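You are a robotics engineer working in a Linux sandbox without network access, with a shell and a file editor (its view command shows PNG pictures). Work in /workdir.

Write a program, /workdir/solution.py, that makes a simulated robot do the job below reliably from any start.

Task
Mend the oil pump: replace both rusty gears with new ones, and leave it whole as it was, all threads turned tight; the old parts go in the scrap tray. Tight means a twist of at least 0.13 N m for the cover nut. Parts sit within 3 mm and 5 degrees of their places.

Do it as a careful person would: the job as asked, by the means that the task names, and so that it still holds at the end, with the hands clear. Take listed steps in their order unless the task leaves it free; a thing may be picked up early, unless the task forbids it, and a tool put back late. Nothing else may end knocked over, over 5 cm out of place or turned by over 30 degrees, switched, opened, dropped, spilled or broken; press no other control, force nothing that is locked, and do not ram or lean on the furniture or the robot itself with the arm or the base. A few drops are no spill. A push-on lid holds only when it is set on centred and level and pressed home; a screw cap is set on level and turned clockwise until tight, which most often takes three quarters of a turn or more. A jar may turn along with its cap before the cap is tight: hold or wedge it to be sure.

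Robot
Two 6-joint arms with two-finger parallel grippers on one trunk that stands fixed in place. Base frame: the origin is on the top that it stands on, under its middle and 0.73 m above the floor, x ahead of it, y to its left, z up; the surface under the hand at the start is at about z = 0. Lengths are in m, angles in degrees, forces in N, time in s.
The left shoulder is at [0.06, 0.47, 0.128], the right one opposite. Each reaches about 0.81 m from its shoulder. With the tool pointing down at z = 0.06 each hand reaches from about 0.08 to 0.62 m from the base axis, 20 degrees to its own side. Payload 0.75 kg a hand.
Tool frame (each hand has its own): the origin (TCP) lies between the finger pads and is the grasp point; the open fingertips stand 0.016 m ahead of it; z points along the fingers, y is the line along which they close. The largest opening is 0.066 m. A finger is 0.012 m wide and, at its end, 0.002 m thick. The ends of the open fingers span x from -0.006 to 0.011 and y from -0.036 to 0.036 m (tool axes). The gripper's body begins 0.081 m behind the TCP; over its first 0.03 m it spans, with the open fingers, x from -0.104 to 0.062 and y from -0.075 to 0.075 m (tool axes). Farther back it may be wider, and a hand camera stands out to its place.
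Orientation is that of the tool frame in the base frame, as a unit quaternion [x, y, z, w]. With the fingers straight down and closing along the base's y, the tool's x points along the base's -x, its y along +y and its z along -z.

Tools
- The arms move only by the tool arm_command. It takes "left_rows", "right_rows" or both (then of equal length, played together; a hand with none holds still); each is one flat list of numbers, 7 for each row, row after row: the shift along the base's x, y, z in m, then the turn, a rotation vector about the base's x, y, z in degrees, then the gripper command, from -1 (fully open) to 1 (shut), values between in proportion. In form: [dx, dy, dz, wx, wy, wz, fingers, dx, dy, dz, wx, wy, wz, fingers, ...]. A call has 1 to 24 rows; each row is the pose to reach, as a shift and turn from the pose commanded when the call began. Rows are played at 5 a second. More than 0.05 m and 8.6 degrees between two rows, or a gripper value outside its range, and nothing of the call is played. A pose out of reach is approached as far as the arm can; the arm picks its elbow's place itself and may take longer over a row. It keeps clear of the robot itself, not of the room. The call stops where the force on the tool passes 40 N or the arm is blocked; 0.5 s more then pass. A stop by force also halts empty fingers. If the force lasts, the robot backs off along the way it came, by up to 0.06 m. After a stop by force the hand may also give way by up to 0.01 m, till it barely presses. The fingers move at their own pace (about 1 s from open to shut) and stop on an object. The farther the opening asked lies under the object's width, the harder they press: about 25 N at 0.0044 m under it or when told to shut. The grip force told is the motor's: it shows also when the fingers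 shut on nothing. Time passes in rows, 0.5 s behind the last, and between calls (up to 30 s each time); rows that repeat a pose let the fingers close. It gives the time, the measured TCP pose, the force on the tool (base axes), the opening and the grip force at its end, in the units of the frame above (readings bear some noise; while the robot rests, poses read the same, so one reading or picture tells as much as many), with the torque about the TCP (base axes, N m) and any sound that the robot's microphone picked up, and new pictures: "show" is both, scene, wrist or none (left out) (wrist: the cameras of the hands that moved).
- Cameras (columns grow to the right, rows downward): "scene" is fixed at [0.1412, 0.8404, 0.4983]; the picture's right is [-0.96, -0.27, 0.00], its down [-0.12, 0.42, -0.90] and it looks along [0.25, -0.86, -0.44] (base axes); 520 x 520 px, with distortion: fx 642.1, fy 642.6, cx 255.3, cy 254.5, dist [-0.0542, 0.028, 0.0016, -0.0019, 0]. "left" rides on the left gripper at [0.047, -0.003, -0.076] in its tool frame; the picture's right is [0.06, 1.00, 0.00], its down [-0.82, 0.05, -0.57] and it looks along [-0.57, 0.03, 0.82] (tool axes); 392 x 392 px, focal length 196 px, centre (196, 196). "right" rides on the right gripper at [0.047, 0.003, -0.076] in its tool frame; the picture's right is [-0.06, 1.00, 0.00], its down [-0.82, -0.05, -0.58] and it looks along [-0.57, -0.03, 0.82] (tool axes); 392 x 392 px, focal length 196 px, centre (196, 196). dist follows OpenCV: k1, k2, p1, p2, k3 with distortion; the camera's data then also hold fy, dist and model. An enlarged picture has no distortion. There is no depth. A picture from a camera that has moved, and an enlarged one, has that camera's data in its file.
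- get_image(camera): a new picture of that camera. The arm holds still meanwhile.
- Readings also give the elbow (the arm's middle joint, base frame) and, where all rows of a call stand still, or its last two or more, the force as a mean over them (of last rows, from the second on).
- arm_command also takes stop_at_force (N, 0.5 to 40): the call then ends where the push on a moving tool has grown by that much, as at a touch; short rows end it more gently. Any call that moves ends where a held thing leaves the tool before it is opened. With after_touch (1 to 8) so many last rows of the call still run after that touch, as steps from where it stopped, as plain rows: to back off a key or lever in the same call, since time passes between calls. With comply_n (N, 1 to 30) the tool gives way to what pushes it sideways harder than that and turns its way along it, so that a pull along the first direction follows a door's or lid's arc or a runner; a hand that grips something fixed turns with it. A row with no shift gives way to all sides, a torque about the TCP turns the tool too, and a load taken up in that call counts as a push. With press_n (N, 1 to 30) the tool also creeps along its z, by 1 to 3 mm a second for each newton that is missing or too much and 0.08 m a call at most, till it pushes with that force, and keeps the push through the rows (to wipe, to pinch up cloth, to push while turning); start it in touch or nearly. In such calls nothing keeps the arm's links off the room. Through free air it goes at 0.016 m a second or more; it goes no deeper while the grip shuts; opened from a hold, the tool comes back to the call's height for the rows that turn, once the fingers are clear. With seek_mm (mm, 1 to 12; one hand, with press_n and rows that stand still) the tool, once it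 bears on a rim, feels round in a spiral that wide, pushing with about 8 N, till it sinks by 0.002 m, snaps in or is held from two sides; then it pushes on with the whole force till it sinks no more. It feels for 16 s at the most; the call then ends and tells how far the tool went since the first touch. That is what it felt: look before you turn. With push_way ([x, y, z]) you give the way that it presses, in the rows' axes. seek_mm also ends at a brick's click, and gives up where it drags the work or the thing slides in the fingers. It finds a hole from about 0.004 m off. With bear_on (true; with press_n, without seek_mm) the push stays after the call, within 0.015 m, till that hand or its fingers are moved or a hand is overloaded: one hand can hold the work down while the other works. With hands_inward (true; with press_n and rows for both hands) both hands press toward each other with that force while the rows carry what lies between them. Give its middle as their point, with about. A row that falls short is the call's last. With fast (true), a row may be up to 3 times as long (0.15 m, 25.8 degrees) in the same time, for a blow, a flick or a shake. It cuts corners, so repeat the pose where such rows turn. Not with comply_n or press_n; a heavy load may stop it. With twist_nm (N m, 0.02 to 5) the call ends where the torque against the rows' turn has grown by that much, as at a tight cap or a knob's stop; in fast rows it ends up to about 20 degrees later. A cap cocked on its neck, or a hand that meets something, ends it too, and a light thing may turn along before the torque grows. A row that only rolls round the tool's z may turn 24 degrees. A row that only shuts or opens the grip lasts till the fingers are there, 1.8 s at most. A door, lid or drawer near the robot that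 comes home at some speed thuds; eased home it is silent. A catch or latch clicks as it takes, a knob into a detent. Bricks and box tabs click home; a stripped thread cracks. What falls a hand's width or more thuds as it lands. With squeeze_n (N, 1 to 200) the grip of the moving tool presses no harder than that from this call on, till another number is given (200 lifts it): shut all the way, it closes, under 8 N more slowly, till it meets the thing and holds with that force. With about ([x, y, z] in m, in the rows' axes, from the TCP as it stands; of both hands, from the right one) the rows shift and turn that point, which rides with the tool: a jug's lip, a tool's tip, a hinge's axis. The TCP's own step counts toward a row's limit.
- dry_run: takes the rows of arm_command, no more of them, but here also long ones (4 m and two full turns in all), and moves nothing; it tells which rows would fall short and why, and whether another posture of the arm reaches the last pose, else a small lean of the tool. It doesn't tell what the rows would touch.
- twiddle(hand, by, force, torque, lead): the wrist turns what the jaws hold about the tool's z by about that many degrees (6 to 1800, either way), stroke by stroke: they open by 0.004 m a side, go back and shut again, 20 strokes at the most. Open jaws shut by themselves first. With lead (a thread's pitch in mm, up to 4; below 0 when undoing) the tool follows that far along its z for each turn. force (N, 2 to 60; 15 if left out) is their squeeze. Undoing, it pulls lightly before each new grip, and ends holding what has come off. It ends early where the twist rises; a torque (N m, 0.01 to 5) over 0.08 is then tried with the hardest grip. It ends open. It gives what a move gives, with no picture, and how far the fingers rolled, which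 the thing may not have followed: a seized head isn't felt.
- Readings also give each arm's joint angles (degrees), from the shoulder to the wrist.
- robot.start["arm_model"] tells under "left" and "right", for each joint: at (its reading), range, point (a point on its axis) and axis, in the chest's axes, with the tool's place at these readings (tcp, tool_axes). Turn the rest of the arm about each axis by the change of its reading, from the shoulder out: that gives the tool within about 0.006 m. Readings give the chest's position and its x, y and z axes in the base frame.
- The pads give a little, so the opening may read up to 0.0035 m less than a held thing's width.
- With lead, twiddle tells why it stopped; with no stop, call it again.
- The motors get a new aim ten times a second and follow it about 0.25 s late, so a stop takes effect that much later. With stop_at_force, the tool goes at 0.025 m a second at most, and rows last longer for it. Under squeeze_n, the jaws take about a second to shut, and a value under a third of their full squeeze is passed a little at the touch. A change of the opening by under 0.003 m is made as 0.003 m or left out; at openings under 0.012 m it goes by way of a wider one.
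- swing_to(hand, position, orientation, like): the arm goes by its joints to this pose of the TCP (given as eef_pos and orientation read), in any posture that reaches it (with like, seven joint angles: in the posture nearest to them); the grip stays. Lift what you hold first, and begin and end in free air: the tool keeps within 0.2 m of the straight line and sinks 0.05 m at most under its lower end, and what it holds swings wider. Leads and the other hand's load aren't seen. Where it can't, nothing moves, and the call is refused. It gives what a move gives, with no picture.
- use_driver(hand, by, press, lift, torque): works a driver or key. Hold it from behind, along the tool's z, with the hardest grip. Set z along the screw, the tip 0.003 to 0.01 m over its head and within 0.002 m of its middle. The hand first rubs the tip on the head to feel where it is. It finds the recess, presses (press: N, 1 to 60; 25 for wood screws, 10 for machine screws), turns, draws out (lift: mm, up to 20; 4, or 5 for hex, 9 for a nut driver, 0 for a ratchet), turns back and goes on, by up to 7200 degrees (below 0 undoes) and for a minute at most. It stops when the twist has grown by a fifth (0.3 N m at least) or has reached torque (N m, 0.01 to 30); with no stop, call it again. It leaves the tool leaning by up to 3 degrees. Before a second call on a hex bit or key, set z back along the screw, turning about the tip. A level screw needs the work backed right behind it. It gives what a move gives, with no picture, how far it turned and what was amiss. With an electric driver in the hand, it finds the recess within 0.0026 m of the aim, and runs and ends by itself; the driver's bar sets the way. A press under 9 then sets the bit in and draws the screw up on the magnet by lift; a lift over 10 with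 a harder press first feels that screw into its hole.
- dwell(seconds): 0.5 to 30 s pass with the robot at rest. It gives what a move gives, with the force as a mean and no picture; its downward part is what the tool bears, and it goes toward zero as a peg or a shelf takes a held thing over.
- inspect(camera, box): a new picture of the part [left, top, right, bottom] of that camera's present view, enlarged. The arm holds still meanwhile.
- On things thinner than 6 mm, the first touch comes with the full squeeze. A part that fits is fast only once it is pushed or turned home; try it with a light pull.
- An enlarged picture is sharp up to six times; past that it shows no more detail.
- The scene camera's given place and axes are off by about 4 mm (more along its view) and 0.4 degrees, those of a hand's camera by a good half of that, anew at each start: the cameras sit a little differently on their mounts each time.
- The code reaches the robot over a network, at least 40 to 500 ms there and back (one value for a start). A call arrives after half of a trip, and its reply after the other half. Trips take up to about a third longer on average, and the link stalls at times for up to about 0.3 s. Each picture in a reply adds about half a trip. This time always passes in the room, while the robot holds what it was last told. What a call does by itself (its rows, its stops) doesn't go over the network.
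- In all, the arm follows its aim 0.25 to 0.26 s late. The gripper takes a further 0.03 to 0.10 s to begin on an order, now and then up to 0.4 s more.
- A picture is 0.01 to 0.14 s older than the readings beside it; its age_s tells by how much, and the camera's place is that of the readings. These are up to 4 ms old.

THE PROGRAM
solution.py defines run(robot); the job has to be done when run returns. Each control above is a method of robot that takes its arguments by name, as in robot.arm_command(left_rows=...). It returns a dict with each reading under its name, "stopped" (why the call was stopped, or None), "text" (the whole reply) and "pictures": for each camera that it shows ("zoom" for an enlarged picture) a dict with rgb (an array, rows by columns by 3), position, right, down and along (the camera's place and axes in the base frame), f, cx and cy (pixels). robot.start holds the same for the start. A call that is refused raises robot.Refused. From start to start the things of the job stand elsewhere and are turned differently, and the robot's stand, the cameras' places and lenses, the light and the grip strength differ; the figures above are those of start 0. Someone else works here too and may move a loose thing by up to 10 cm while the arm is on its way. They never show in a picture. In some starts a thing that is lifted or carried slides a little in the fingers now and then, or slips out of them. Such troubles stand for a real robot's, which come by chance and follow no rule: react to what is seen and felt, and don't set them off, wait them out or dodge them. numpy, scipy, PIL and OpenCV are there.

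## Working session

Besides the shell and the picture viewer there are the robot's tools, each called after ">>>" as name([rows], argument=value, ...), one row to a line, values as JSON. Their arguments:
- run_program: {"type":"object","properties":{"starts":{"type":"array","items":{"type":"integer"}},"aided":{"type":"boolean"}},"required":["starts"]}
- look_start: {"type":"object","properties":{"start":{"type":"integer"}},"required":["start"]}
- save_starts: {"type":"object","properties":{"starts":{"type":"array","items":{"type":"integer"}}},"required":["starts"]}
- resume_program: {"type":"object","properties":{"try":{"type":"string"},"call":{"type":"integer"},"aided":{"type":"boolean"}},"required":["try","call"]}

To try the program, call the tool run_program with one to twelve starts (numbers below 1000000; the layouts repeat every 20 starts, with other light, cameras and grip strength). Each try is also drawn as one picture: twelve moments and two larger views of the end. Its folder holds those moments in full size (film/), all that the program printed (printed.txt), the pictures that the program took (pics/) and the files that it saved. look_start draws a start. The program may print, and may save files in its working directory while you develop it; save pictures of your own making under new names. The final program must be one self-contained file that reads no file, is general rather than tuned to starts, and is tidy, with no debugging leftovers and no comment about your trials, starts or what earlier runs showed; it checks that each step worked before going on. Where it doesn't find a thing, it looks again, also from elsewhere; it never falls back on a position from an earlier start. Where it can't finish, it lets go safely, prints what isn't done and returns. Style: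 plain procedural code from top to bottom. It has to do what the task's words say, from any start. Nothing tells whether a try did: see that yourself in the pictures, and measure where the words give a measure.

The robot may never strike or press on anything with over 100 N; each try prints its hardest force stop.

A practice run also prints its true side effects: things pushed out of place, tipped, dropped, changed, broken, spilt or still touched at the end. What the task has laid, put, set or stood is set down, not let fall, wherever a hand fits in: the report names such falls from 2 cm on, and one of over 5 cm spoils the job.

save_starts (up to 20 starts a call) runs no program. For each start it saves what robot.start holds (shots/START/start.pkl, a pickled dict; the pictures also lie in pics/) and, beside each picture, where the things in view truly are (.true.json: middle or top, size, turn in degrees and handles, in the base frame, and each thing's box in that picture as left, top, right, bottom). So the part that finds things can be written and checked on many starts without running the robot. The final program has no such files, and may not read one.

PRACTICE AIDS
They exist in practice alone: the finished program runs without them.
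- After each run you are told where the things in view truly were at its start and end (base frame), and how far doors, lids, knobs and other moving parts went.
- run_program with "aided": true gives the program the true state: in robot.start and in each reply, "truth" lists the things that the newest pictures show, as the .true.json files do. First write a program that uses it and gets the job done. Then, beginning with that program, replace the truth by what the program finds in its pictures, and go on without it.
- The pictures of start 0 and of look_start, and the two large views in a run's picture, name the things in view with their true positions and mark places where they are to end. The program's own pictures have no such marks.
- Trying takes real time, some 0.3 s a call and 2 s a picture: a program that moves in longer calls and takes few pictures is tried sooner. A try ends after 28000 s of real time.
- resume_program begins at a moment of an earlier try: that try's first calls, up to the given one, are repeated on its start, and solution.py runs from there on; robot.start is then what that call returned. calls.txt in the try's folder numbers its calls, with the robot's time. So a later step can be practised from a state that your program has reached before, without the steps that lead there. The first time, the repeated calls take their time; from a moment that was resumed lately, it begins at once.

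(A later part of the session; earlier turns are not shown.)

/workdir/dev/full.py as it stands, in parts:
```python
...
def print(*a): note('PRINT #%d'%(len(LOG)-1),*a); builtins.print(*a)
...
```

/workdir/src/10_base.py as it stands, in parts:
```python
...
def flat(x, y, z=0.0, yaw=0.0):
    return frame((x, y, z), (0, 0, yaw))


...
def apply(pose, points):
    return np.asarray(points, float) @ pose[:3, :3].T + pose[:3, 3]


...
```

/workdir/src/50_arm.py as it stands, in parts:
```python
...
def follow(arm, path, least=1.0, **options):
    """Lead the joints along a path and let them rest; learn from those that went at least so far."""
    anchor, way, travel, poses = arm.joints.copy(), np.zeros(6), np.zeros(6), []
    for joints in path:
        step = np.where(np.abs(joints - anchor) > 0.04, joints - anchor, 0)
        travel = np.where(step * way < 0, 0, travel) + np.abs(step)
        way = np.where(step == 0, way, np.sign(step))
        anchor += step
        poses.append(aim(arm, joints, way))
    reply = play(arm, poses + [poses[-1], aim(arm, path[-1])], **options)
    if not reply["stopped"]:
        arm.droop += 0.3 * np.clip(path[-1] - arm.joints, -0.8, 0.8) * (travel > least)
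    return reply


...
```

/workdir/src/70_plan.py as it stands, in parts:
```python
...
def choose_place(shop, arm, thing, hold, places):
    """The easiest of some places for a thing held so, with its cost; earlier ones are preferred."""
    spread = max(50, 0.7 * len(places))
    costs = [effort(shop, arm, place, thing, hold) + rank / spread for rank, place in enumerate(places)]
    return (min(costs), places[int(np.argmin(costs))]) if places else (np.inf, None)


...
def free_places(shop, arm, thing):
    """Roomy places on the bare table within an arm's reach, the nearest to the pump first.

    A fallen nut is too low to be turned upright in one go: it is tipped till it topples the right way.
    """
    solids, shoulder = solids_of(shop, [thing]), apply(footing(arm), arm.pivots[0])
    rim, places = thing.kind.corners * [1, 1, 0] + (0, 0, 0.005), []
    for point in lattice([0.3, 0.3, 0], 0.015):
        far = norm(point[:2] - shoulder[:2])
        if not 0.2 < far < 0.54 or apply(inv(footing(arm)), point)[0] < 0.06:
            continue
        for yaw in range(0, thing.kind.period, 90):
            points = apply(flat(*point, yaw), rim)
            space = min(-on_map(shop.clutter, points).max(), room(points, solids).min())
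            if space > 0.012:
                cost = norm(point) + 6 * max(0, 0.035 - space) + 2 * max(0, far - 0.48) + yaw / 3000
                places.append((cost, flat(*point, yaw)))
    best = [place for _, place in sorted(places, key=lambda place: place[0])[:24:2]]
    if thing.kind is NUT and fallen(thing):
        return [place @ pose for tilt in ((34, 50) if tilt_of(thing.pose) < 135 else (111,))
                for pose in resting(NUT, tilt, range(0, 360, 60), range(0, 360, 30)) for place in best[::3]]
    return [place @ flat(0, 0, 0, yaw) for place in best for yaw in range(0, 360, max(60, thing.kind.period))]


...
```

View /workdir/tmp/a.png

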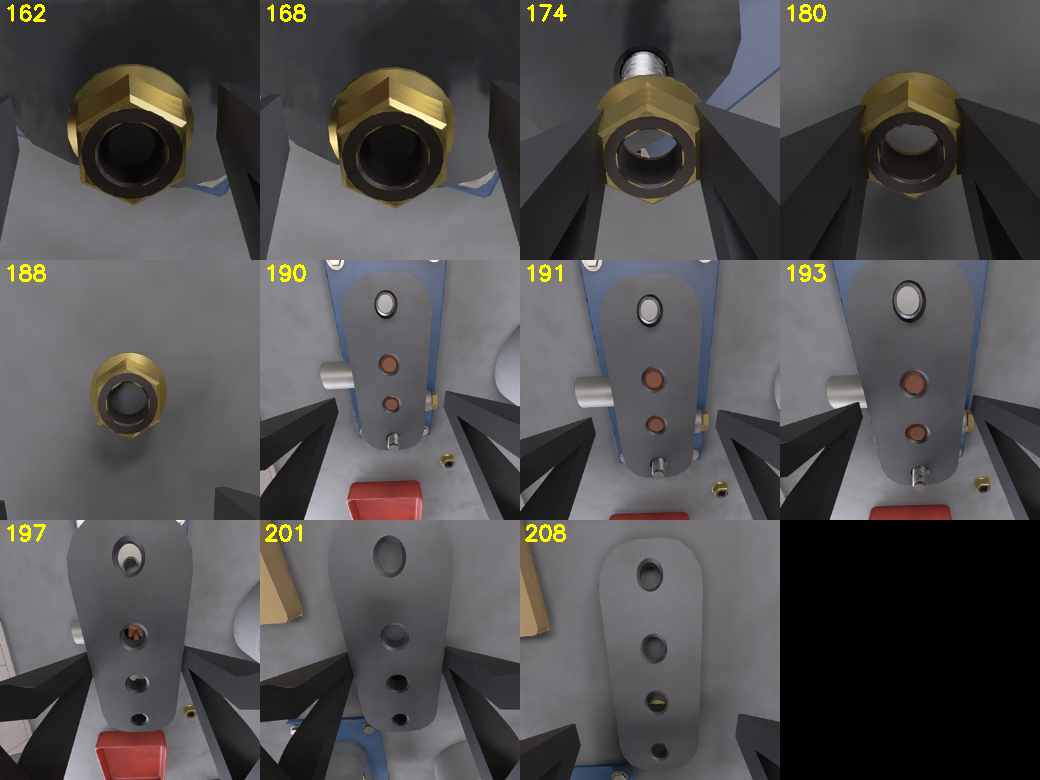

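```bash
cd /workdir && cp -r src old/src6 && python3 - <<'P'
p='src/50_arm.py'; s=open(p).read()
s=s.replace("anchor, way, travel, poses =","anchor, way, gone, poses =").replace("travel = np.where(step * way < 0, 0, travel) + np.abs(step)","gone = np.where(step * way < 0, 0, gone) + np.abs(step)").replace("* (travel > least)","* (gone > least)")
open(p,'w').write(s)
p='src/70_plan.py'; s=open(p).read()
def sub(a,b):
    global s
    assert a in s, a
    s=s.replace(a,b)
sub("    spread = max(50, 0.7 * len(places))\n","    scale = max(50, 0.7 * len(places))\n")
sub("rank / spread for","rank / scale for")
sub("    rim, places = thing.kind.corners * [1, 1, 0] + (0, 0, 0.005), []\n",
    "    sole, places = np.vstack([thing.kind.corners * (1, share, 0) for share in (1, 0)]) + (0, 0, 0.005), []\n")
sub("points = apply(flat(*point, yaw), rim)","points = apply(flat(*point, yaw), sole)")
open(p,'w').write(s)
P
dev/final.sh; cat dev/h1.py; cat dev/mk.sh; cat dev/full.py
```

```text
unused ['run']
long []
1684 lines
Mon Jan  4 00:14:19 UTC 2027
from lib import *
import sys,re
for d in sorted(glob.glob('/workdir/runs/%s_*/notes.txt'%sys.argv[1])):
    run=d.split('/')[-2]; L=load(run); N=open(d).read().split('\n')
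    cv=things(L[0][2],'pump cover')[0]; P=flat(*cv['centre'][:2],0,cv['yaw'])
    marks=[int(l.split()[1]) for l in N if l.startswith('=====') and 'fit_nut' in l]+[len(L)]
    for a,b,x in zip(marks,marks[1:],(STUD_X,-STUD_X)):
        seq=[]
        for i in range(a,b):
            for t in (things(L[i][2],'cover nut') if L[i][0]=='inspect' and 'truth' in L[i][2] else []):
                c=apply(inv(P),t['centre'])
                if norm(c[:2]-(x,0))<0.004:
                    s='%.0f/%.0f'%(c[2]*1000,wrapped(t['yaw']-cv['yaw']))
                    if not seq or seq[-1]!=s: seq.append(s)
        tw=[l.split('M[')[1].split(',')[2].strip(' ]') for l in N if ' stroke -2 ' in l and a<=int(l.split()[0][1:])<b]
        print(run,' '.join(seq),'|',' '.join(tw))
#!/bin/bash
cd /workdir; cat src/*.py dev/dbg.py "$@" > solution.py; python3 -c "import ast;ast.parse(open('solution.py').read())"; date
import time as _time
_P=None; _FOUND=[0]; SHOP=None; VIEWS={}
def _ps(p): return '(%.1f %.1f %.1f y%.1f t%.1f)'%(*(p[:3,3]*1000),yaw_of(p),tilt_of(p))
def _truth(thing):
    r=next((l[2] for l in LOG[::-1] if l[0]=='inspect'),{})
    if _P is None or 'truth' not in r: return ''
    name={'nut':'cover nut','cover':'pump cover','scrap tray':'scrap tray'}.get(thing.kind.name) or ('rusty gear' if getattr(thing,'rusty',0) else 'bright gear')
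    c=apply(thing.pose,(0,0,thing.kind.height/2)); T=[(apply(inv(_P),t['centre'])-c,t) for t in things(r,name) if 'centre' in t]
    if not T: return 'TRUTH none'
    d,t=min(T,key=lambda x:norm(x[0])); return 'ERR %s y%.0f tilt %s'%((-d*1000).round(1),wrapped(yaw_of(thing.pose)-t['yaw']+yaw_of(_P),thing.kind.period),t.get('tilt'))
def _wrap(name,after=None,before=None):
    f=globals()[name]
    def g(*a,**k):
        b=before(*a,**k) if before else None; t0=_time.process_time()
        r=f(*a,**k)
        if after:
            s=after(r,b,*a,**k); dt=_time.process_time()-t0
            if s is not None: note('#%d t%.0f'%(len(LOG)-1,SPY.t),name,s,'cpu %.1f'%dt if dt>1.5 else '')
        return r
    globals()[name]=g
def _fm(r,b,*a,**k): _FOUND[0]=round(float(r[2]),2)
def _lk(r,b,*a,**k): pass
def _os(r,b,*a):
    global SHOP; SHOP=r
def _hand(a): T=tool_pose(a); return '%s (%.1f %.1f %.1f) h%.0f lean%.0f q%s'%(a.name[0],*(T[:3,3]*1000),wrapped(heading_of(T)),180-tilt_of(T),a.joints.round().astype(int).tolist())
def _rd(a): r=next(l[2] for l in LOG[::-1] if a.name+'_moment' in l[2]); return 'w%.1f F%s M%s'%(a.width*1000,r[a.name+'_contact_force'],r[a.name+'_moment'])
_wrap('fit_model',_fm); _wrap('look',_lk); _wrap('open_shop',_os)
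_wrap('calibrate_mount',lambda r,b,a,v:'%s %s %s'%(r,_FOUND[0],mm(a.mount[:3,3]-a.told_mount[:3,3])))
_wrap('sight_pump',lambda r,b,s,a,v:'%s %s moved %s'%(r,_FOUND[0],mm(gap(tool_pose(a),b)).round(1)),lambda s,a,v:tool_pose(a))
_wrap('recognise',lambda r,b,s,a,t,*x:'%s %s %s %s %s'%(t.kind.name,r,_FOUND[0],_ps(t.pose),_truth(t)))
_wrap('measure_hold',lambda r,b,a:'%s %s change %s %s %s'%(r,_FOUND[0],mm(gap(a.hold,b)).round(1),_ps(a.load.pose),_truth(a.load)),lambda a:a.hold)
_wrap('detect',lambda r,b,v,k,*t:' '.join('%s %.2f %s'%(k.name,q,_ps(p)) for q,p in r) or None)
_wrap('choose_grip',lambda r,b,s,t,p:'%s slant %.0f'%(r[0].name,slant_of(t.pose@inv(r[1]))))
_wrap('fly',lambda r,b,s,a,g,*x:'%s miss %s calls %d'%(_hand(a),mm(gap(g,tool_pose(a))).round(1),len(LOG)-b),lambda *a:len(LOG))
_wrap('settle',lambda r,b,a,g,*x,**k:'%s calls %d miss %s'%(r,len(LOG)-b,mm(gap(g,tool_pose(a))).round(1)),lambda *a,**k:len(LOG))
_wrap('lower',lambda r,b,a,g,*x:'above %.1f calls %d miss %s %s'%(r*1000,len(LOG)-b,mm(gap(g,tool_pose(a))).round(1),_rd(a)),lambda *a:len(LOG))
_wrap('stroke',lambda r,b,a,n,ang,**k:'%.0f z%.1f %s %s'%(ang,n.pose[2,3]*1000,_hand(a),_rd(a)))
_wrap('take_hold',lambda r,b,*a:_hand(r)+' '+_rd(r))
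_wrap('lift',lambda r,b,a,t:_hand(a)+' '+_rd(a))
_wrap('first_of',lambda r,b,s,t,x:t.kind.name+_ps(t.pose))
_wrap('hunt',lambda r,b,s,t:t.kind.name+_ps(t.pose)+_truth(t))

_wrap('attempt',lambda r,b,s,st,t,*x:'DONE',lambda s,st,t,*x:note('=====',len(LOG)-1,st.__name__,t.kind.name))
_gu=give_up
def give_up(shop):
    import traceback; note('GIVE UP',traceback.format_exc()[-900:]); _gu(shop)
import builtins
def print(*a): note('PRINT #%d'%(len(LOG)-1),*a); builtins.print(*a)
def experiment(robot):
    global _P
    if 'truth' in robot.start:
        cv=things(robot.start,'pump cover')[0]; _P=flat(*cv['centre'][:2],0,cv['yaw'])
        note('TRUE',[(t['name'],mm(apply(inv(_P),t['centre'])).round().tolist()) for t in robot.start['truth'] if t['name'] in('bright gear','scrap tray')])
    _run(robot); print('t',SPY.t,'calls',len(LOG))
```

```bash
cd /workdir && cd dev && python3 h1.py 020 | cut -c1-220; cat dbg.py
```

```text
020_start100 103/0 92/-1 81/0 81/-137 79/-77 78/-17 77/43 76/103 74/163 73/-66 72/43 72/-68 | 0.11 0.15 0.23 0.23
020_start100 101/0 92/0 81/0 80/-140 79/-78 78/-19 77/41 75/100 74/160 73/-107 72/-7 | 0.07 0.2 0.36 0.43
020_start101 101/0 91/0 81/0 80/-143 79/-83 78/-22 77/37 75/98 74/159 73/-143 72/-8 | 0.06 0.16 0.31 0.32
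020_start101 100/-120 90/-120 81/-121 80/75 79/135 78/-165 76/-105 75/-45 74/15 73/178 72/-105 72/-127 | 0.16 0.32 0.37
020_start105 99/0 91/1 81/1 80/-149 79/-90 78/-29 77/31 75/90 74/151 73/-111 72/-5 | 0.03 0.17 0.32 0.42
020_start105 101/1 92/0 91/1 81/-1 80/-143 79/-82 78/-22 77/37 75/97 74/157 73/-61 72/38 72/-22 | 0.11 0.24 0.27
020_start108 100/0 93/1 81/1 80/-152 79/-93 78/-26 77/27 75/87 74/147 73/-80 72/27 72/-5 | 0.14 0.26 0.27
020_start108 101/0 91/0 81/0 80/-120 79/-59 78/0 77/61 75/120 74/-179 73/-120 72/-23 | 0.06 0.3 0.39
020_start112 101/0 92/0 81/0 80/-157 79/-97 78/-38 77/22 75/83 74/143 73/-80 72/24 72/-7 | 0.12 0.19 0.31 0.45
020_start112 101/-90 92/-90 81/-90 80/118 79/178 78/-122 77/-62 75/-2 74/58 73/-115 72/-62 72/-96 | 0.13 0.19 0.31 0.34
020_start113 100/0 91/0 81/0 80/-152 79/-91 78/-31 77/28 75/89 74/148 73/-140 72/-21 | 0.06 0.21 0.31
020_start113 99/-1 90/0 81/1 80/-147 79/-85 78/-25 77/34 75/95 74/155 73/-37 72/35 72/-4 | 0.13 0.19 0.3 0.31
020_start114 108/0 90/1 81/0 80/-157 79/-96 78/-36 77/23 75/83 74/144 73/-10 72/83 72/-17 | 0.01 0.02 0.03 0.06 0.16 0.21 0.23
020_start114 97/1 92/1 81/1 80/-151 79/-94 78/-33 77/28 75/89 74/148 73/-131 72/-21 | 0.07 0.29 0.33
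020_start115 103/-120 92/-120 81/-118 80/91 79/151 78/-148 77/-89 75/-29 74/31 73/166 72/-88 72/-123 | 0.19 0.21 0.27
020_start115 98/-90 92/-90 81/-89 80/142 79/-156 78/-98 77/-38 75/22 74/82 73/-121 72/-38 72/-92 | 0.16 0.26 0.29
020_start116 101/0 91/0 81/0 80/-150 79/-92 78/-32 77/29 75/89 74/148 73/-107 72/-6 | 0.03 0.17 0.31 0.38
020_start116 97/-89 94/-90 81/-89 80/127 79/-174 78/-114 77/-54 75/6 74/65 73/164 72/-110 | 0.12 0.21 0.28
020_start117 98/0 92/0 81/0 80/-163 79/-104 78/-44 76/16 75/76 74/135 73/-100 72/-6 | 0.11 0.22 0.35 0.35
020_start117 101/120 93/120 90/120 81/120 80/-37 79/24 78/84 77/144 75/-156 74/-96 73/-13 72/114 | 0.16 0.3 0.36
020_start118 101/150 81/150 80/19 79/79 78/139 77/-160 75/-101 74/-41 73/25 72/144 | 0.14 0.23 0.25
020_start118 102/0 94/0 81/0 80/-159 79/-94 78/-34 77/25 75/85 74/146 73/-63 72/26 72/-5 | 0.13 0.23 0.29
020_start119 100/1 92/0 81/0 80/-148 79/-89 78/-29 77/35 75/92 74/152 73/-110 72/-5 | 0.17 0.18 0.26 0.28
020_start119 100/0 92/0 81/0 80/-167 79/-106 78/-46 77/14 75/73 74/134 73/-166 72/-22 | 0.08 0.27 0.32

# ================= development only
import pickle as _pk
np.set_printoptions(precision=2, suppress=True, linewidth=200)
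LOG=[]; _TXT=[]; RESUME=None; SPY=None
def note(*a):
    _TXT.append(' '.join(str(x) for x in a))
def mm(t): return (np.asarray(t)*([1000]*3+[1]*3)[:len(t)]).round(2)
def _close(a,b):
    try: return all(a[k]==b[k] or np.allclose(a[k],b[k],atol=2e-3) for k in a) and set(a)==set(b)
    except Exception: return False
class Spy:
    def __init__(s,robot):
        global SPY; SPY=s
        s.r=robot; s.start=robot.start; s.Refused=robot.Refused; s.t=0; s.old=[]; s.warned=False
        if RESUME:
            s.old=_load(RESUME[0])[:RESUME[1]+1]; s.start=s.old[0][2]
        LOG.append(('start',{},s.start))
    def __getattr__(s,name):
        def f(**kw):
            if len(LOG)<len(s.old):
                n0,kw0,r=s.old[len(LOG)]
                if n0!=name: raise RuntimeError('replay differs at %d: %s vs %s'%(len(LOG),name,n0))
                if not s.warned and not _close(kw,kw0): s.warned=True; note('REPLAY ARGS DIFFER from',len(LOG)); print('replay args differ from',len(LOG))
                kw=kw0
                if len(LOG)==len(s.old)-1: note('======= LIVE')
            else: r=getattr(s.r,name)(**kw)
            LOG.append((name,kw,r)); s.t=r.get('time_s',s.t)
            if r.get('stopped'): note('#',len(LOG)-1,'STOPPED',r['stopped'])
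            for l in r['text'].split('\n'):
                if ':' in l and (l.split(':')[0] in r) and ('_' in l.split(':')[0] or l.startswith(('chest','left joints','right joints'))): continue
                if name!='inspect' and l.strip() and 'stops so far' not in l: note('#',len(LOG)-1,name,l)
            return r
        return f
def _load(run):
    import glob
    return [l for f in sorted(glob.glob('/workdir/runs/%s/log*.pkl'%run)) for l in _pk.load(open(f,'rb'))]
def dump():
    for i in range(0,len(LOG),60): _pk.dump(LOG[i:i+60],open('log%02d.pkl'%(i//60),'wb'))
    open('notes.txt','w').write('\n'.join(_TXT)+'\n')
def things(r,name): return [t for t in r['truth'] if t['name']==name]
_run=run
def run(robot):
    import traceback
    try: experiment(Spy(robot))
    except Exception: note(traceback.format_exc()); print(traceback.format_exc()[-600:])
    dump()
```

```bash
cd /workdir && dev/mk.sh dev/full.py
```

```text
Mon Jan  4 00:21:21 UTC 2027
```

>>> run_program(starts=[131,126,120,124,125,111], aided=true)

```text
start 131: the program ran to its end; ended at 1164 s after 570 calls; force stops 0; side effects: none; picture: runs/022_start131/film.png
truly, at the start (base frame, m): bright gear middle [0.221, -0.242, 0.027], turned -145.0 degrees; bright gear middle [0.337, -0.302, 0.027], turned 148.0 degrees; pump cover middle [0.159, -0.027, 0.059], turned -99.0 degrees; cover nut middle [0.166, 0.022, 0.072], turned -99.0 degrees; cover nut middle [0.151, -0.075, 0.072], turned -99.0 degrees; rusty gear middle [0.161, -0.012, 0.039], turned -99.0 degrees; rusty gear middle [0.156, -0.042, 0.039], turned -81.0 degrees; w scrap top [0.219, 0.237, 0.004], turned -99.0 degrees; leaflet middle [0.436, 0.0, 0.133], turned -112.0 degrees; scrap tray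 middle [0.219, 0.237, 0.018], turned -99.0 degrees; gear board middle [0.141, -0.277, 0.01], turned -99.0 degrees
truly, at the end (base frame, m): bright gear middle [0.161, -0.012, 0.039], turned -170.0 degrees; bright gear middle [0.156, -0.042, 0.039], turned -116.0 degrees; pump cover middle [0.159, -0.027, 0.059], turned -98.0 degrees; cover nut middle [0.166, 0.022, 0.072], turned -118.0 degrees; cover nut middle [0.151, -0.075, 0.072], turned -165.0 degrees; rusty gear middle [0.226, 0.207, 0.031], turned -97.0 degrees; rusty gear middle [0.233, 0.265, 0.031], turned -54.0 degrees; w scrap top [0.219, 0.237, 0.004], turned -99.0 degrees; gear board middle [0.141, -0.277, 0.01], turned -99.0 degrees; scrap tray middle [0.219, 0.237, 0.018], turned -99.0 degrees
The pump is mended.
t 1163.7 calls 571

start 126: the program ran to its end; ended at 904 s after 520 calls; force stops 0; side effects: none; picture: runs/022_start126/film.png
truly, at the start (base frame, m): bright gear middle [0.035, -0.332, 0.027], turned 18.0 degrees; bright gear middle [0.11, -0.205, 0.027], turned 106.0 degrees; pump cover middle [0.201, -0.109, 0.059], turned -98.0 degrees; cover nut middle [0.208, -0.06, 0.072], turned -98.0 degrees; cover nut middle [0.195, -0.157, 0.072], turned -98.0 degrees; w scrap top [0.257, 0.156, 0.004], turned -98.0 degrees; gear board middle [0.188, -0.359, 0.01], turned -98.0 degrees; scrap tray middle [0.257, 0.156, 0.018], turned -98.0 degrees
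truly, at the end (base frame, m): bright gear middle [0.199, -0.124, 0.039], turned 99.0 degrees; pump cover middle [0.202, -0.109, 0.059], turned -98.0 degrees; cover nut middle [0.208, -0.06, 0.072], turned -117.0 degrees; cover nut middle [0.195, -0.157, 0.072], turned -104.0 degrees; rusty gear middle [0.265, 0.126, 0.031], turned -97.0 degrees; rusty gear middle [0.274, 0.184, 0.031], turned -49.0 degrees; w scrap top [0.258, 0.156, 0.004], turned -98.0 degrees; gear board middle [0.188, -0.359, 0.01], turned -98.0 degrees; scrap tray middle [0.258, 0.156, 0.018], turned -98.0 degrees
The pump is mended.
t 903.9 calls 521

start 120: the program ran to its end; ended at 928 s after 577 calls; force stops 1, the hardest at 40 N; side effects: none; picture: runs/022_start120/film.png
truly, at the start (base frame, m): bright gear middle [0.249, -0.365, 0.027], turned -69.0 degrees; bright gear middle [0.396, -0.014, 0.027], turned -167.0 degrees; pump cover middle [0.284, 0.031, 0.059], turned -100.0 degrees; cover nut middle [0.293, 0.079, 0.072], turned -100.0 degrees; cover nut middle [0.275, -0.017, 0.072], turned -100.0 degrees; rusty gear middle [0.287, 0.046, 0.039], turned -100.0 degrees; rusty gear middle [0.281, 0.016, 0.039], turned -82.0 degrees; w scrap top [0.353, 0.293, 0.004], turned -100.0 degrees; gear board middle [0.258, -0.218, 0.01], turned -100.0 degrees; scrap tray middle [0.353, 0.293, 0.018], turned -100.0 degrees; leaflet middle [0.555, 0.039, 0.133], turned -101.0 degrees
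truly, at the end (base frame, m): bright gear middle [0.281, 0.016, 0.039], turned -81.0 degrees; pump cover middle [0.284, 0.031, 0.059], turned -100.0 degrees; cover nut middle [0.293, 0.079, 0.072], turned -108.0 degrees; cover nut middle [0.275, -0.017, 0.072], turned -104.0 degrees; rusty gear middle [0.355, 0.266, 0.031], turned -56.0 degrees; rusty gear middle [0.366, 0.324, 0.031], turned -56.0 degrees; w scrap top [0.353, 0.293, 0.004], turned -100.0 degrees; scrap tray middle [0.353, 0.293, 0.018], turned -100.0 degrees; gear board middle [0.258, -0.218, 0.01], turned -100.0 degrees
Trying again: the cover is not between the fingers.
The pump is mended.
t 928.2 calls 578

start 124: the program ran to its end; ended at 917 s after 575 calls; force stops 0; side effects: none; picture: runs/022_start124/film.png
truly, at the start (base frame, m): bright gear middle [0.113, -0.098, 0.027], turned -50.0 degrees; bright gear middle [0.297, -0.187, 0.027], turned -170.0 degrees; pump cover middle [0.271, -0.061, 0.059], turned -82.0 degrees; cover nut middle [0.264, -0.013, 0.072], turned -82.0 degrees; cover nut middle [0.278, -0.11, 0.072], turned -82.0 degrees; rusty gear middle [0.269, -0.046, 0.039], turned -82.0 degrees; rusty gear middle [0.273, -0.076, 0.039], turned -64.0 degrees; w scrap top [0.253, 0.209, 0.004], turned -82.0 degrees; gear board middle [0.326, -0.306, 0.01], turned -82.0 degrees; scrap tray middle [0.253, 0.209, 0.018], turned -82.0 degrees; leaflet middle [0.572, -0.121, 0.133], turned -83.0 degrees
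truly, at the end (base frame, m): bright gear middle [0.273, -0.076, 0.039], turned -28.0 degrees; bright gear middle [0.269, -0.046, 0.039], turned -152.0 degrees; pump cover middle [0.272, -0.061, 0.059], turned -82.0 degrees; cover nut middle [0.264, -0.013, 0.072], turned 93.0 degrees; cover nut middle [0.278, -0.11, 0.072], turned -87.0 degrees; rusty gear middle [0.272, 0.186, 0.031], turned -82.0 degrees; rusty gear middle [0.261, 0.24, 0.031], turned -40.0 degrees; w scrap top [0.253, 0.209, 0.004], turned -82.0 degrees; gear board middle [0.326, -0.306, 0.01], turned -82.0 degrees; scrap tray middle [0.253, 0.209, 0.018], turned -82.0 degrees
The pump is mended.
t 916.7 calls 576

start 125: the program ran to its end; ended at 1038 s after 577 calls; force stops 0; side effects: none; picture: runs/022_start125/film.png
truly, at the start (base frame, m): bright gear middle [0.268, 0.075, 0.027], turned -73.0 degrees; bright gear middle [0.179, -0.101, 0.027], turned -146.0 degrees; pump cover middle [0.298, -0.063, 0.059], turned -91.0 degrees; cover nut middle [0.299, -0.014, 0.072], turned -91.0 degrees; cover nut middle [0.298, -0.112, 0.072], turned -91.0 degrees; rusty gear middle [0.298, -0.048, 0.039], turned -91.0 degrees; rusty gear middle [0.298, -0.079, 0.039], turned -73.0 degrees; w scrap top [0.321, 0.206, 0.004], turned -91.0 degrees; gear board middle [0.316, -0.314, 0.01], turned -91.0 degrees; leaflet middle [0.543, -0.066, 0.133], turned -104.0 degrees; scrap tray middle [0.321, 0.206, 0.018], turned -91.0 degrees
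truly, at the end (base frame, m): bright gear middle [0.298, -0.048, 0.039], turned -91.0 degrees; bright gear middle [0.298, -0.079, 0.039], turned -143.0 degrees; pump cover middle [0.299, -0.064, 0.059], turned -91.0 degrees; cover nut middle [0.299, -0.014, 0.072], turned -95.0 degrees; cover nut middle [0.298, -0.112, 0.072], turned -96.0 degrees; rusty gear middle [0.33, 0.18, 0.031], turned -45.0 degrees; rusty gear middle [0.331, 0.238, 0.031], turned -45.0 degrees; w scrap top [0.321, 0.206, 0.004], turned -91.0 degrees; gear board middle [0.316, -0.314, 0.01], turned -91.0 degrees; scrap tray middle [0.321, 0.206, 0.018], turned -91.0 degrees
The pump is mended.
t 1038.3 calls 578

start 111: the program ran to its end; ended at 932 s after 551 calls; force stops 0; side effects: none; picture: runs/022_start111/film.png
truly, at the start (base frame, m): bright gear middle [0.221, -0.242, 0.027], turned -145.0 degrees; bright gear middle [0.337, -0.302, 0.027], turned 148.0 degrees; pump cover middle [0.159, -0.027, 0.059], turned -99.0 degrees; cover nut middle [0.166, 0.022, 0.072], turned -99.0 degrees; cover nut middle [0.151, -0.075, 0.072], turned -99.0 degrees; leaflet middle [0.436, 0.0, 0.133], turned -112.0 degrees; scrap tray middle [0.219, 0.237, 0.018], turned -99.0 degrees; gear board middle [0.141, -0.277, 0.01], turned -99.0 degrees
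truly, at the end (base frame, m): pump cover middle [0.159, -0.026, 0.059], turned -99.0 degrees; cover nut middle [0.166, 0.022, 0.072], turned -106.0 degrees; cover nut middle [0.151, -0.075, 0.072], turned -103.0 degrees; rusty gear middle [0.231, 0.212, 0.031], turned -98.0 degrees; rusty gear middle [0.235, 0.268, 0.031], turned -53.0 degrees; gear board middle [0.141, -0.277, 0.01], turned -99.0 degrees; scrap tray middle [0.219, 0.237, 0.018], turned -99.0 degrees
The pump is mended.
t 932.3 calls 552
```

```bash
cd /workdir && dev/final.sh && grep -n -B7 -A3 PRINT runs/022_*/notes.txt | cut -c6-230 | head -120
```

```text
unused ['run']
long []
1684 lines
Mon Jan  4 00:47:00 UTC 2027
022_start111/notes.txt-336-#542 t917 stroke -266 z66.1 l (-49.0 -4.3 86.4) h-99 lean1 q[77, 23, 85, 2, 71, -122] w16.7 F[-0.8, 1.1, 0.3] M[0.05, 0.04, -0.05] 
022_start111/notes.txt-337-#543 t918 stroke -2 z66.1 l (-49.0 -4.3 86.4) h-99 lean1 q[77, 23, 85, 2, 71, -122] w16.3 F[-2.6, 5.4, 0.2] M[-0.32, -0.05, 0.22] 
022_start111/notes.txt-338-#544 t919 stroke -2 z66.1 l (-49.0 -4.2 86.3) h-100 lean1 q[77, 23, 86, 2, 71, -123] w16.7 F[0.3, -1.4, 1.3] M[0.16, -0.03, 0.35] 
022_start111/notes.txt-339-#548 t923 sight_pump True 0.58 moved [-0.1  0.9 -0.   0.2  0.4  0. ] 
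022_start111/notes.txt-340-#549 t923 recognise nut True 0.63 (-49.0 0.0 66.6 y-7.8 t0.3) ERR [0.5 0.8 0.5] y-1 tilt 0 
022_start111/notes.txt-341-#549 t923 attempt DONE cpu 2.8
022_start111/notes.txt-342-#551 t932 fly l (-474.1 37.3 288.0) h69 lean2 q[10, -27, 105, 2, 103, -22] miss [-1.4  3.5 -7.6  1.7 -1.1 -1. ] calls 2 
022_start111/notes.txt:343:PRINT #551 The pump is mended.
022_start111/notes.txt:344:PRINT #551 t 932.3 calls 552

022_start120/notes.txt-208-#305 t490 choose_grip left slant 0 
022_start120/notes.txt-209-#306 t494 fly r (464.1 60.5 273.6) h131 lean0 q[8, -27, 108, 3, 102, -23] miss [ 3.3  3.7  4.7  0.1 -0.1 -0.7] calls 1 
022_start120/notes.txt-210-#307 t498 fly l (-124.3 -118.7 106.9) h0 lean0 q[68, -2, 117, -3, 64, -33] miss [ 0.8 -0.9  2.2 -0.3 -0.1 -0.3] calls 1 
022_start120/notes.txt-211-#308 t498 recognise cover True 0.52 (-126.5 -119.7 0.2 y0.1 t0.4) ERR [2.5 0.5 0.2] y0 tilt 0 
022_start120/notes.txt-212-# 309 STOPPED stopped in row 9 (left hand): the force on the tool passed its limit at 40 N (the readings are from after the stop); the commanded pose is now the measured one
022_start120/notes.txt-213-# 309 arm_command stopped in row 9 (left hand): the force on the tool passed its limit at 40 N (the readings are from after the stop); the commanded pose is now the measured one
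022_start120/notes.txt-214-#310 t501 recognise cover False 0.02 (-126.5 -119.7 0.2 y0.1 t0.4) ERR [ 7.1 55.2  0.2] y2 tilt 0 
022_start120/notes.txt:215:PRINT #310 Trying again: the cover is not between the fingers.
022_start120/notes.txt-216-#314 t505 recognise cover False 0.03 (-126.5 -119.7 0.2 y0.1 t0.4) ERR [ 7.1 55.2  0.2] y2 tilt 0 
022_start120/notes.txt-217-#315 t505 recognise cover False 0.03 (-126.1 -119.6 0.2 y0.1 t0.2) ERR [ 7.5 55.2  0.2] y2 tilt 0 
022_start120/notes.txt-218-#316 t508 fly l (-125.2 -118.4 218.9) h-0 lean1 q[68, -7, 101, -3, 84, -34] miss [-1.3 -1.3 -4.9 -0.8  1.   0. ] calls 1 

022_start120/notes.txt-358-#568 t914 stroke -2 z66.1 l (-49.4 -2.6 86.8) h-95 lean2 q[61, 22, 88, -2, 68, -136] w16.4 F[-1.1, 1.4, -0.5] M[-0.06, -0.17, 0.18] 
022_start120/notes.txt-359-#569 t915 stroke -2 z66.1 l (-49.5 -2.6 86.9) h-97 lean2 q[61, 22, 88, -2, 68, -138] w16.4 F[-0.9, 0.9, -0.6] M[-0.03, -0.19, 0.31] 
022_start120/notes.txt-360-#570 t916 stroke -2 z66.1 l (-49.6 -2.5 86.9) h-99 lean2 q[60, 21, 88, -2, 68, -140] w16.4 F[0.4, -3.9, 0.8] M[0.03, -0.21, 0.35] 
022_start120/notes.txt-361-#574 t920 sight_pump True 0.61 moved [-0.6  1.1 -0.2 -0.  -0.1  0. ] 
022_start120/notes.txt-362-#575 t920 recognise nut True 0.68 (-49.5 0.2 66.0 y-7.4 t0.3) ERR [-0.7 -0.3 -0. ] y1 tilt 0 
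022_start120/notes.txt-363-#575 t920 attempt DONE cpu 2.9
022_start120/notes.txt-364-#577 t928 fly l (-404.9 -84.2 276.8) h72 lean1 q[11, -27, 107, -5, 98, -19] miss [-1.7 -0.4 -0.3 -0.4 -1.7 -1.7] calls 2 
022_start120/notes.txt:365:PRINT #577 The pump is mended.
022_start120/notes.txt:366:PRINT #577 t 928.2 calls 578

022_start124/notes.txt-347-#567 t906 stroke -2 z66.2 r (-46.9 0.7 85.8) h26 lean1 q[65, 30, 74, 2, 73, 126] w16.0 F[1.6, 2.6, -1.0] M[-0.11, 0.04, 0.05] 
022_start124/notes.txt-348-#568 t907 stroke -2 z66.2 r (-47.0 0.7 85.8) h25 lean1 q[65, 30, 74, 2, 73, 126] w16.0 F[3.8, 6.9, 5.0] M[-0.36, 0.13, 0.31] 
022_start124/notes.txt-349-#569 t908 stroke -2 z66.2 r (-47.0 0.6 85.7) h24 lean1 q[65, 30, 74, 2, 73, 128] w16.1 F[2.0, 3.4, 2.3] M[-0.26, 0.05, 0.39] 
022_start124/notes.txt-350-#573 t911 sight_pump True 0.71 moved [-1.3  0.2  0.   0.1 -0.1 -0.1] 
022_start124/notes.txt-351-#574 t911 recognise nut True 0.68 (-49.3 -0.2 65.8 y174.9 t0.3) ERR [-0.8  0.1 -0.2] y-0 tilt 0 
022_start124/notes.txt-352-#574 t911 attempt DONE cpu 2.5
022_start124/notes.txt-353-#575 t917 fly r (371.2 -51.0 278.5) h112 lean2 q[7, -26, 106, 3, 100, -18] miss [ 3.2 -1.8 -0.4  1.5 -1.5 -0.2] calls 1 
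022_start124/notes.txt:354:PRINT #575 The pump is mended.
022_start124/notes.txt:355:PRINT #575 t 916.7 calls 576

022_start125/notes.txt-355-#568 t1023 stroke -2 z66.0 r (-49.0 -2.8 84.2) h-93 lean1 q[61, 34, 68, 3, 78, -111] w16.1 F[-1.5, -2.3, -0.4] M[-0.24, 0.22, 0.19] 
022_start125/notes.txt-356-#569 t1024 stroke -2 z66.0 r (-49.1 -2.8 84.2) h-94 lean1 q[61, 34, 68, 3, 78, -110] w16.1 F[-1.2, 0.7, 0.0] M[-0.37, -0.06, 0.27] 
022_start125/notes.txt-357-#570 t1025 stroke -2 z66.0 r (-49.2 -2.8 84.2) h-95 lean1 q[61, 34, 68, 3, 78, -108] w16.1 F[-1.0, -0.9, -1.1] M[-0.33, -0.04, 0.34] 
022_start125/notes.txt-358-#574 t1030 sight_pump True 0.63 moved [-0.5  0.4 -0.1  0.2 -0.   0. ] 
022_start125/notes.txt-359-#575 t1030 recognise nut True 0.6 (-49.4 -0.1 66.1 y-4.7 t0.6) ERR [-0.5 -0.3  0.1] y-1 tilt 0 
022_start125/notes.txt-360-#575 t1030 attempt DONE cpu 3.0
022_start125/notes.txt-361-#577 t1038 fly r (370.6 -29.0 282.7) h122 lean0 q[9, -27, 106, 2, 102, -17] miss [ 3.6  0.6 -3.4  0.1  0.3 -0.5] calls 2 
022_start125/notes.txt:362:PRINT #577 The pump is mended.
022_start125/notes.txt:363:PRINT #577 t 1038.3 calls 578

022_start126/notes.txt-338-#511 t890 stroke -2 z66.1 r (-50.3 -3.3 85.3) h-107 lean0 q[70, 19, 92, 1, 71, -84] w16.2 F[0.3, 1.4, -0.7] M[0.1, 0.0, 0.11] 
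022_start126/notes.txt-339-#512 t891 stroke -2 z66.1 r (-50.4 -3.3 85.3) h-109 lean0 q[70, 19, 92, 0, 70, -82] w16.2 F[1.4, 3.3, 0.2] M[-0.2, 0.14, 0.21] 
022_start126/notes.txt-340-#513 t892 stroke -2 z66.1 r (-50.5 -3.3 85.2) h-110 lean0 q[70, 19, 91, 0, 71, -81] w16.2 F[2.0, 3.2, 0.2] M[-0.18, 0.15, 0.28] 
022_start126/notes.txt-341-#517 t896 sight_pump True 0.57 moved [0.5 0.4 0.  0.2 0.  0. ] 
022_start126/notes.txt-342-#518 t896 recognise nut True 0.61 (-48.9 -0.1 66.1 y-19.0 t0.5) ERR [ 0.6 -0.2  0. ] y0 tilt 0 
022_start126/notes.txt-343-#518 t896 attempt DONE cpu 2.6
022_start126/notes.txt-344-#520 t904 fly r (316.2 105.0 282.2) h128 lean1 q[9, -26, 105, 0, 104, -20] miss [ 3.5 -0.2 -0.6  0.7  0.5 -0.6] calls 2 
022_start126/notes.txt:345:PRINT #520 The pump is mended.
022_start126/notes.txt:346:PRINT #520 t 903.9 calls 521

022_start131/notes.txt-344-#562 t1150 stroke -2 z66.1 l (-49.7 1.8 86.2) h134 lean1 q[76, 23, 85, 3, 71, 109] w16.1 F[0.3, -0.4, -0.2] M[-0.22, 0.0, 0.17] 
022_start131/notes.txt-345-#563 t1151 stroke -2 z66.0 l (-49.7 1.9 86.2) h132 lean1 q[76, 23, 85, 3, 71, 108] w16.1 F[2.3, -5.0, 1.7] M[0.11, 0.05, 0.23] 
022_start131/notes.txt-346-#564 t1153 stroke -2 z66.0 l (-49.6 1.9 86.1) h130 lean1 q[76, 23, 85, 3, 71, 106] w16.1 F[-0.7, -2.2, -0.8] M[0.22, 0.05, 0.27] 
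022_start131/notes.txt-347-#568 t1158 sight_pump True 0.55 moved [ 0.  -1.1 -0.6  0.2  0.3 -0.2] 
022_start131/notes.txt-348-#569 t1158 recognise nut True 0.64 (-49.3 -0.1 65.9 y-19.7 t0.5) ERR [ 0.2  0.6 -0.1] y-1 tilt 0 
022_start131/notes.txt-349-#569 t1158 attempt DONE cpu 3.2
022_start131/notes.txt-350-#570 t1164 fly l (-476.3 38.8 288.9) h69 lean3 q[7, -26, 104, 4, 103, -24] miss [  0.4   2.8 -10.4   2.6   0.7  -1.6] calls 1 
022_start131/notes.txt:351:PRINT #570 The pump is mended.
022_start131/notes.txt:352:PRINT #570 t 1163.7 calls 571
```

```bash
cd /workdir && cat > dev/sheet.py <<'P'
import cv2,glob,sys,numpy as np
d='/workdir/runs/'+sys.argv[1]; a,b=float(sys.argv[2]),float(sys.argv[3]); out=sys.argv[4] if len(sys.argv)>4 else 'a'
fs=sorted(glob.glob(d+'/pics/*zoom.png'),key=lambda f:int(f.split('/')[-1].split('_')[0]))
calls=[l.split() for l in open(d+'/calls.txt') if 'inspect' in l]
ims=[]
for f,c in zip(fs,calls):
    if a<float(c[1])<b:
        im=cv2.resize(cv2.imread(f),(150,150),interpolation=cv2.INTER_AREA); cv2.putText(im,c[0]+' %ds'%float(c[1]),(2,14),0,.45,(0,255,255),1); ims.append(im)
n=10; ims+=[ims[0]*0]*(-len(ims)%n)
cv2.imwrite('/workdir/tmp/%s.png'%out,np.vstack([np.hstack(ims[k:k+n]) for k in range(0,len(ims),n)])); print(len(fs),len(calls),len(ims))
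P
python3 dev/sheet.py 021_start126 900 1600 a; python3 dev/sheet.py 021_start124 520 800 b
```

```text
228 228 90
149 149 50
```

View /workdir/tmp/a.png

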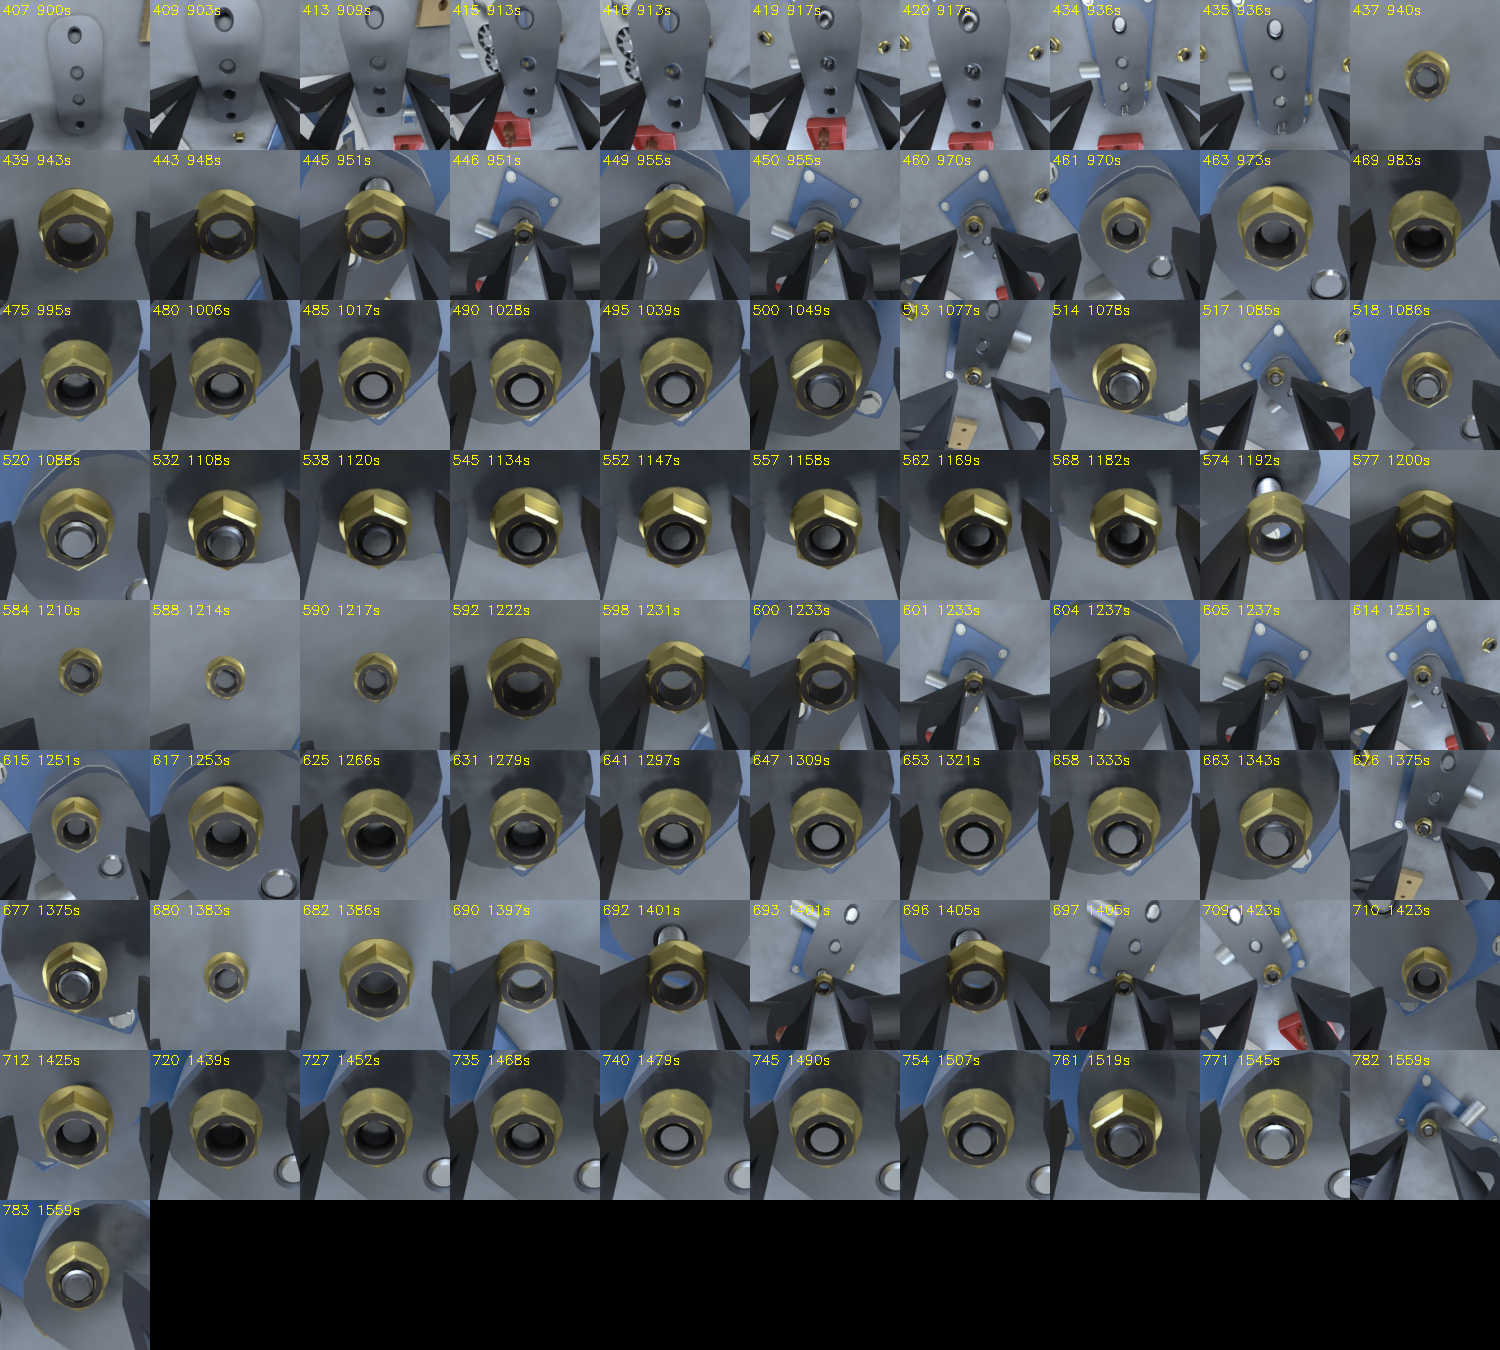

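View /workdir/tmp/b.png

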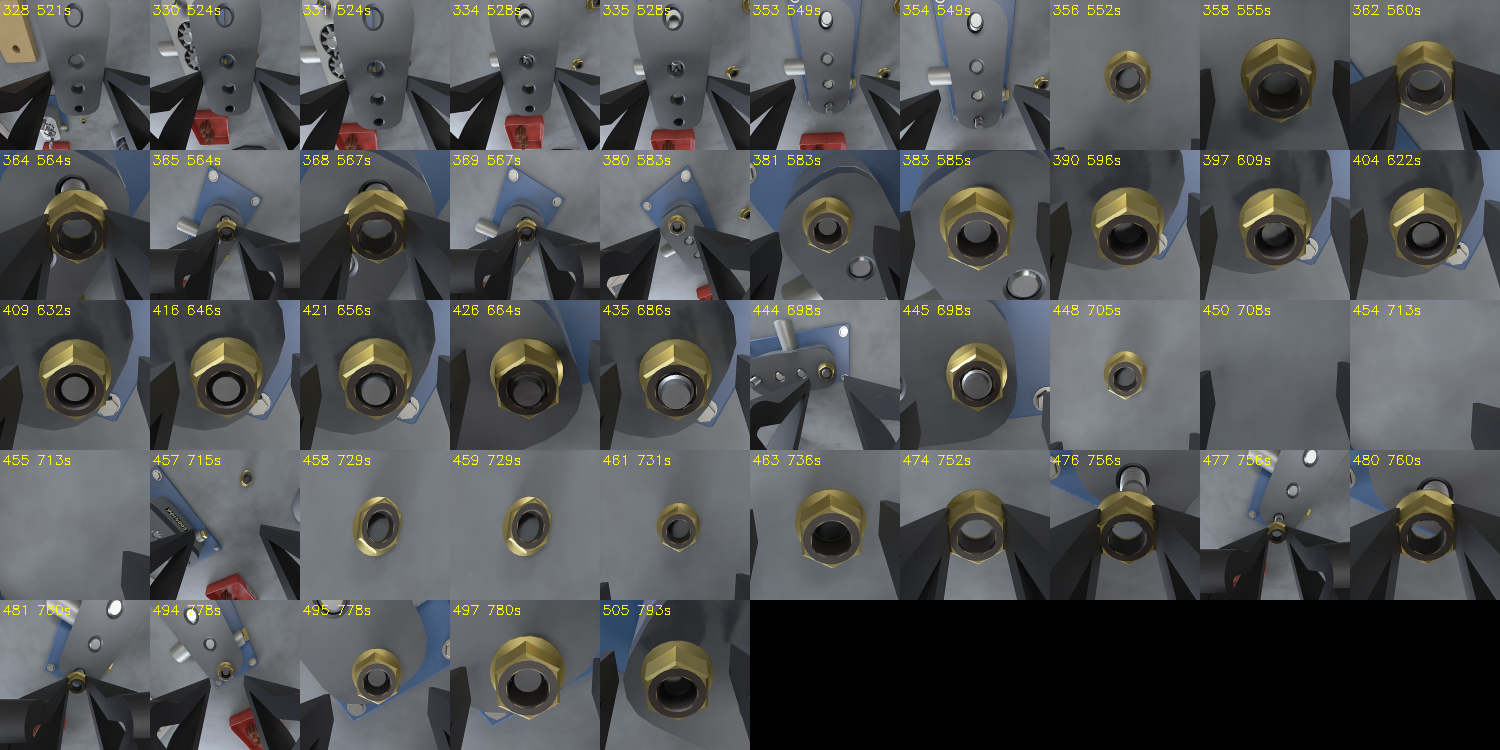

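```bash
cd /workdir && python3 dev/sheet.py 021_start126 380 900 a
```

```text
228 228 90
```

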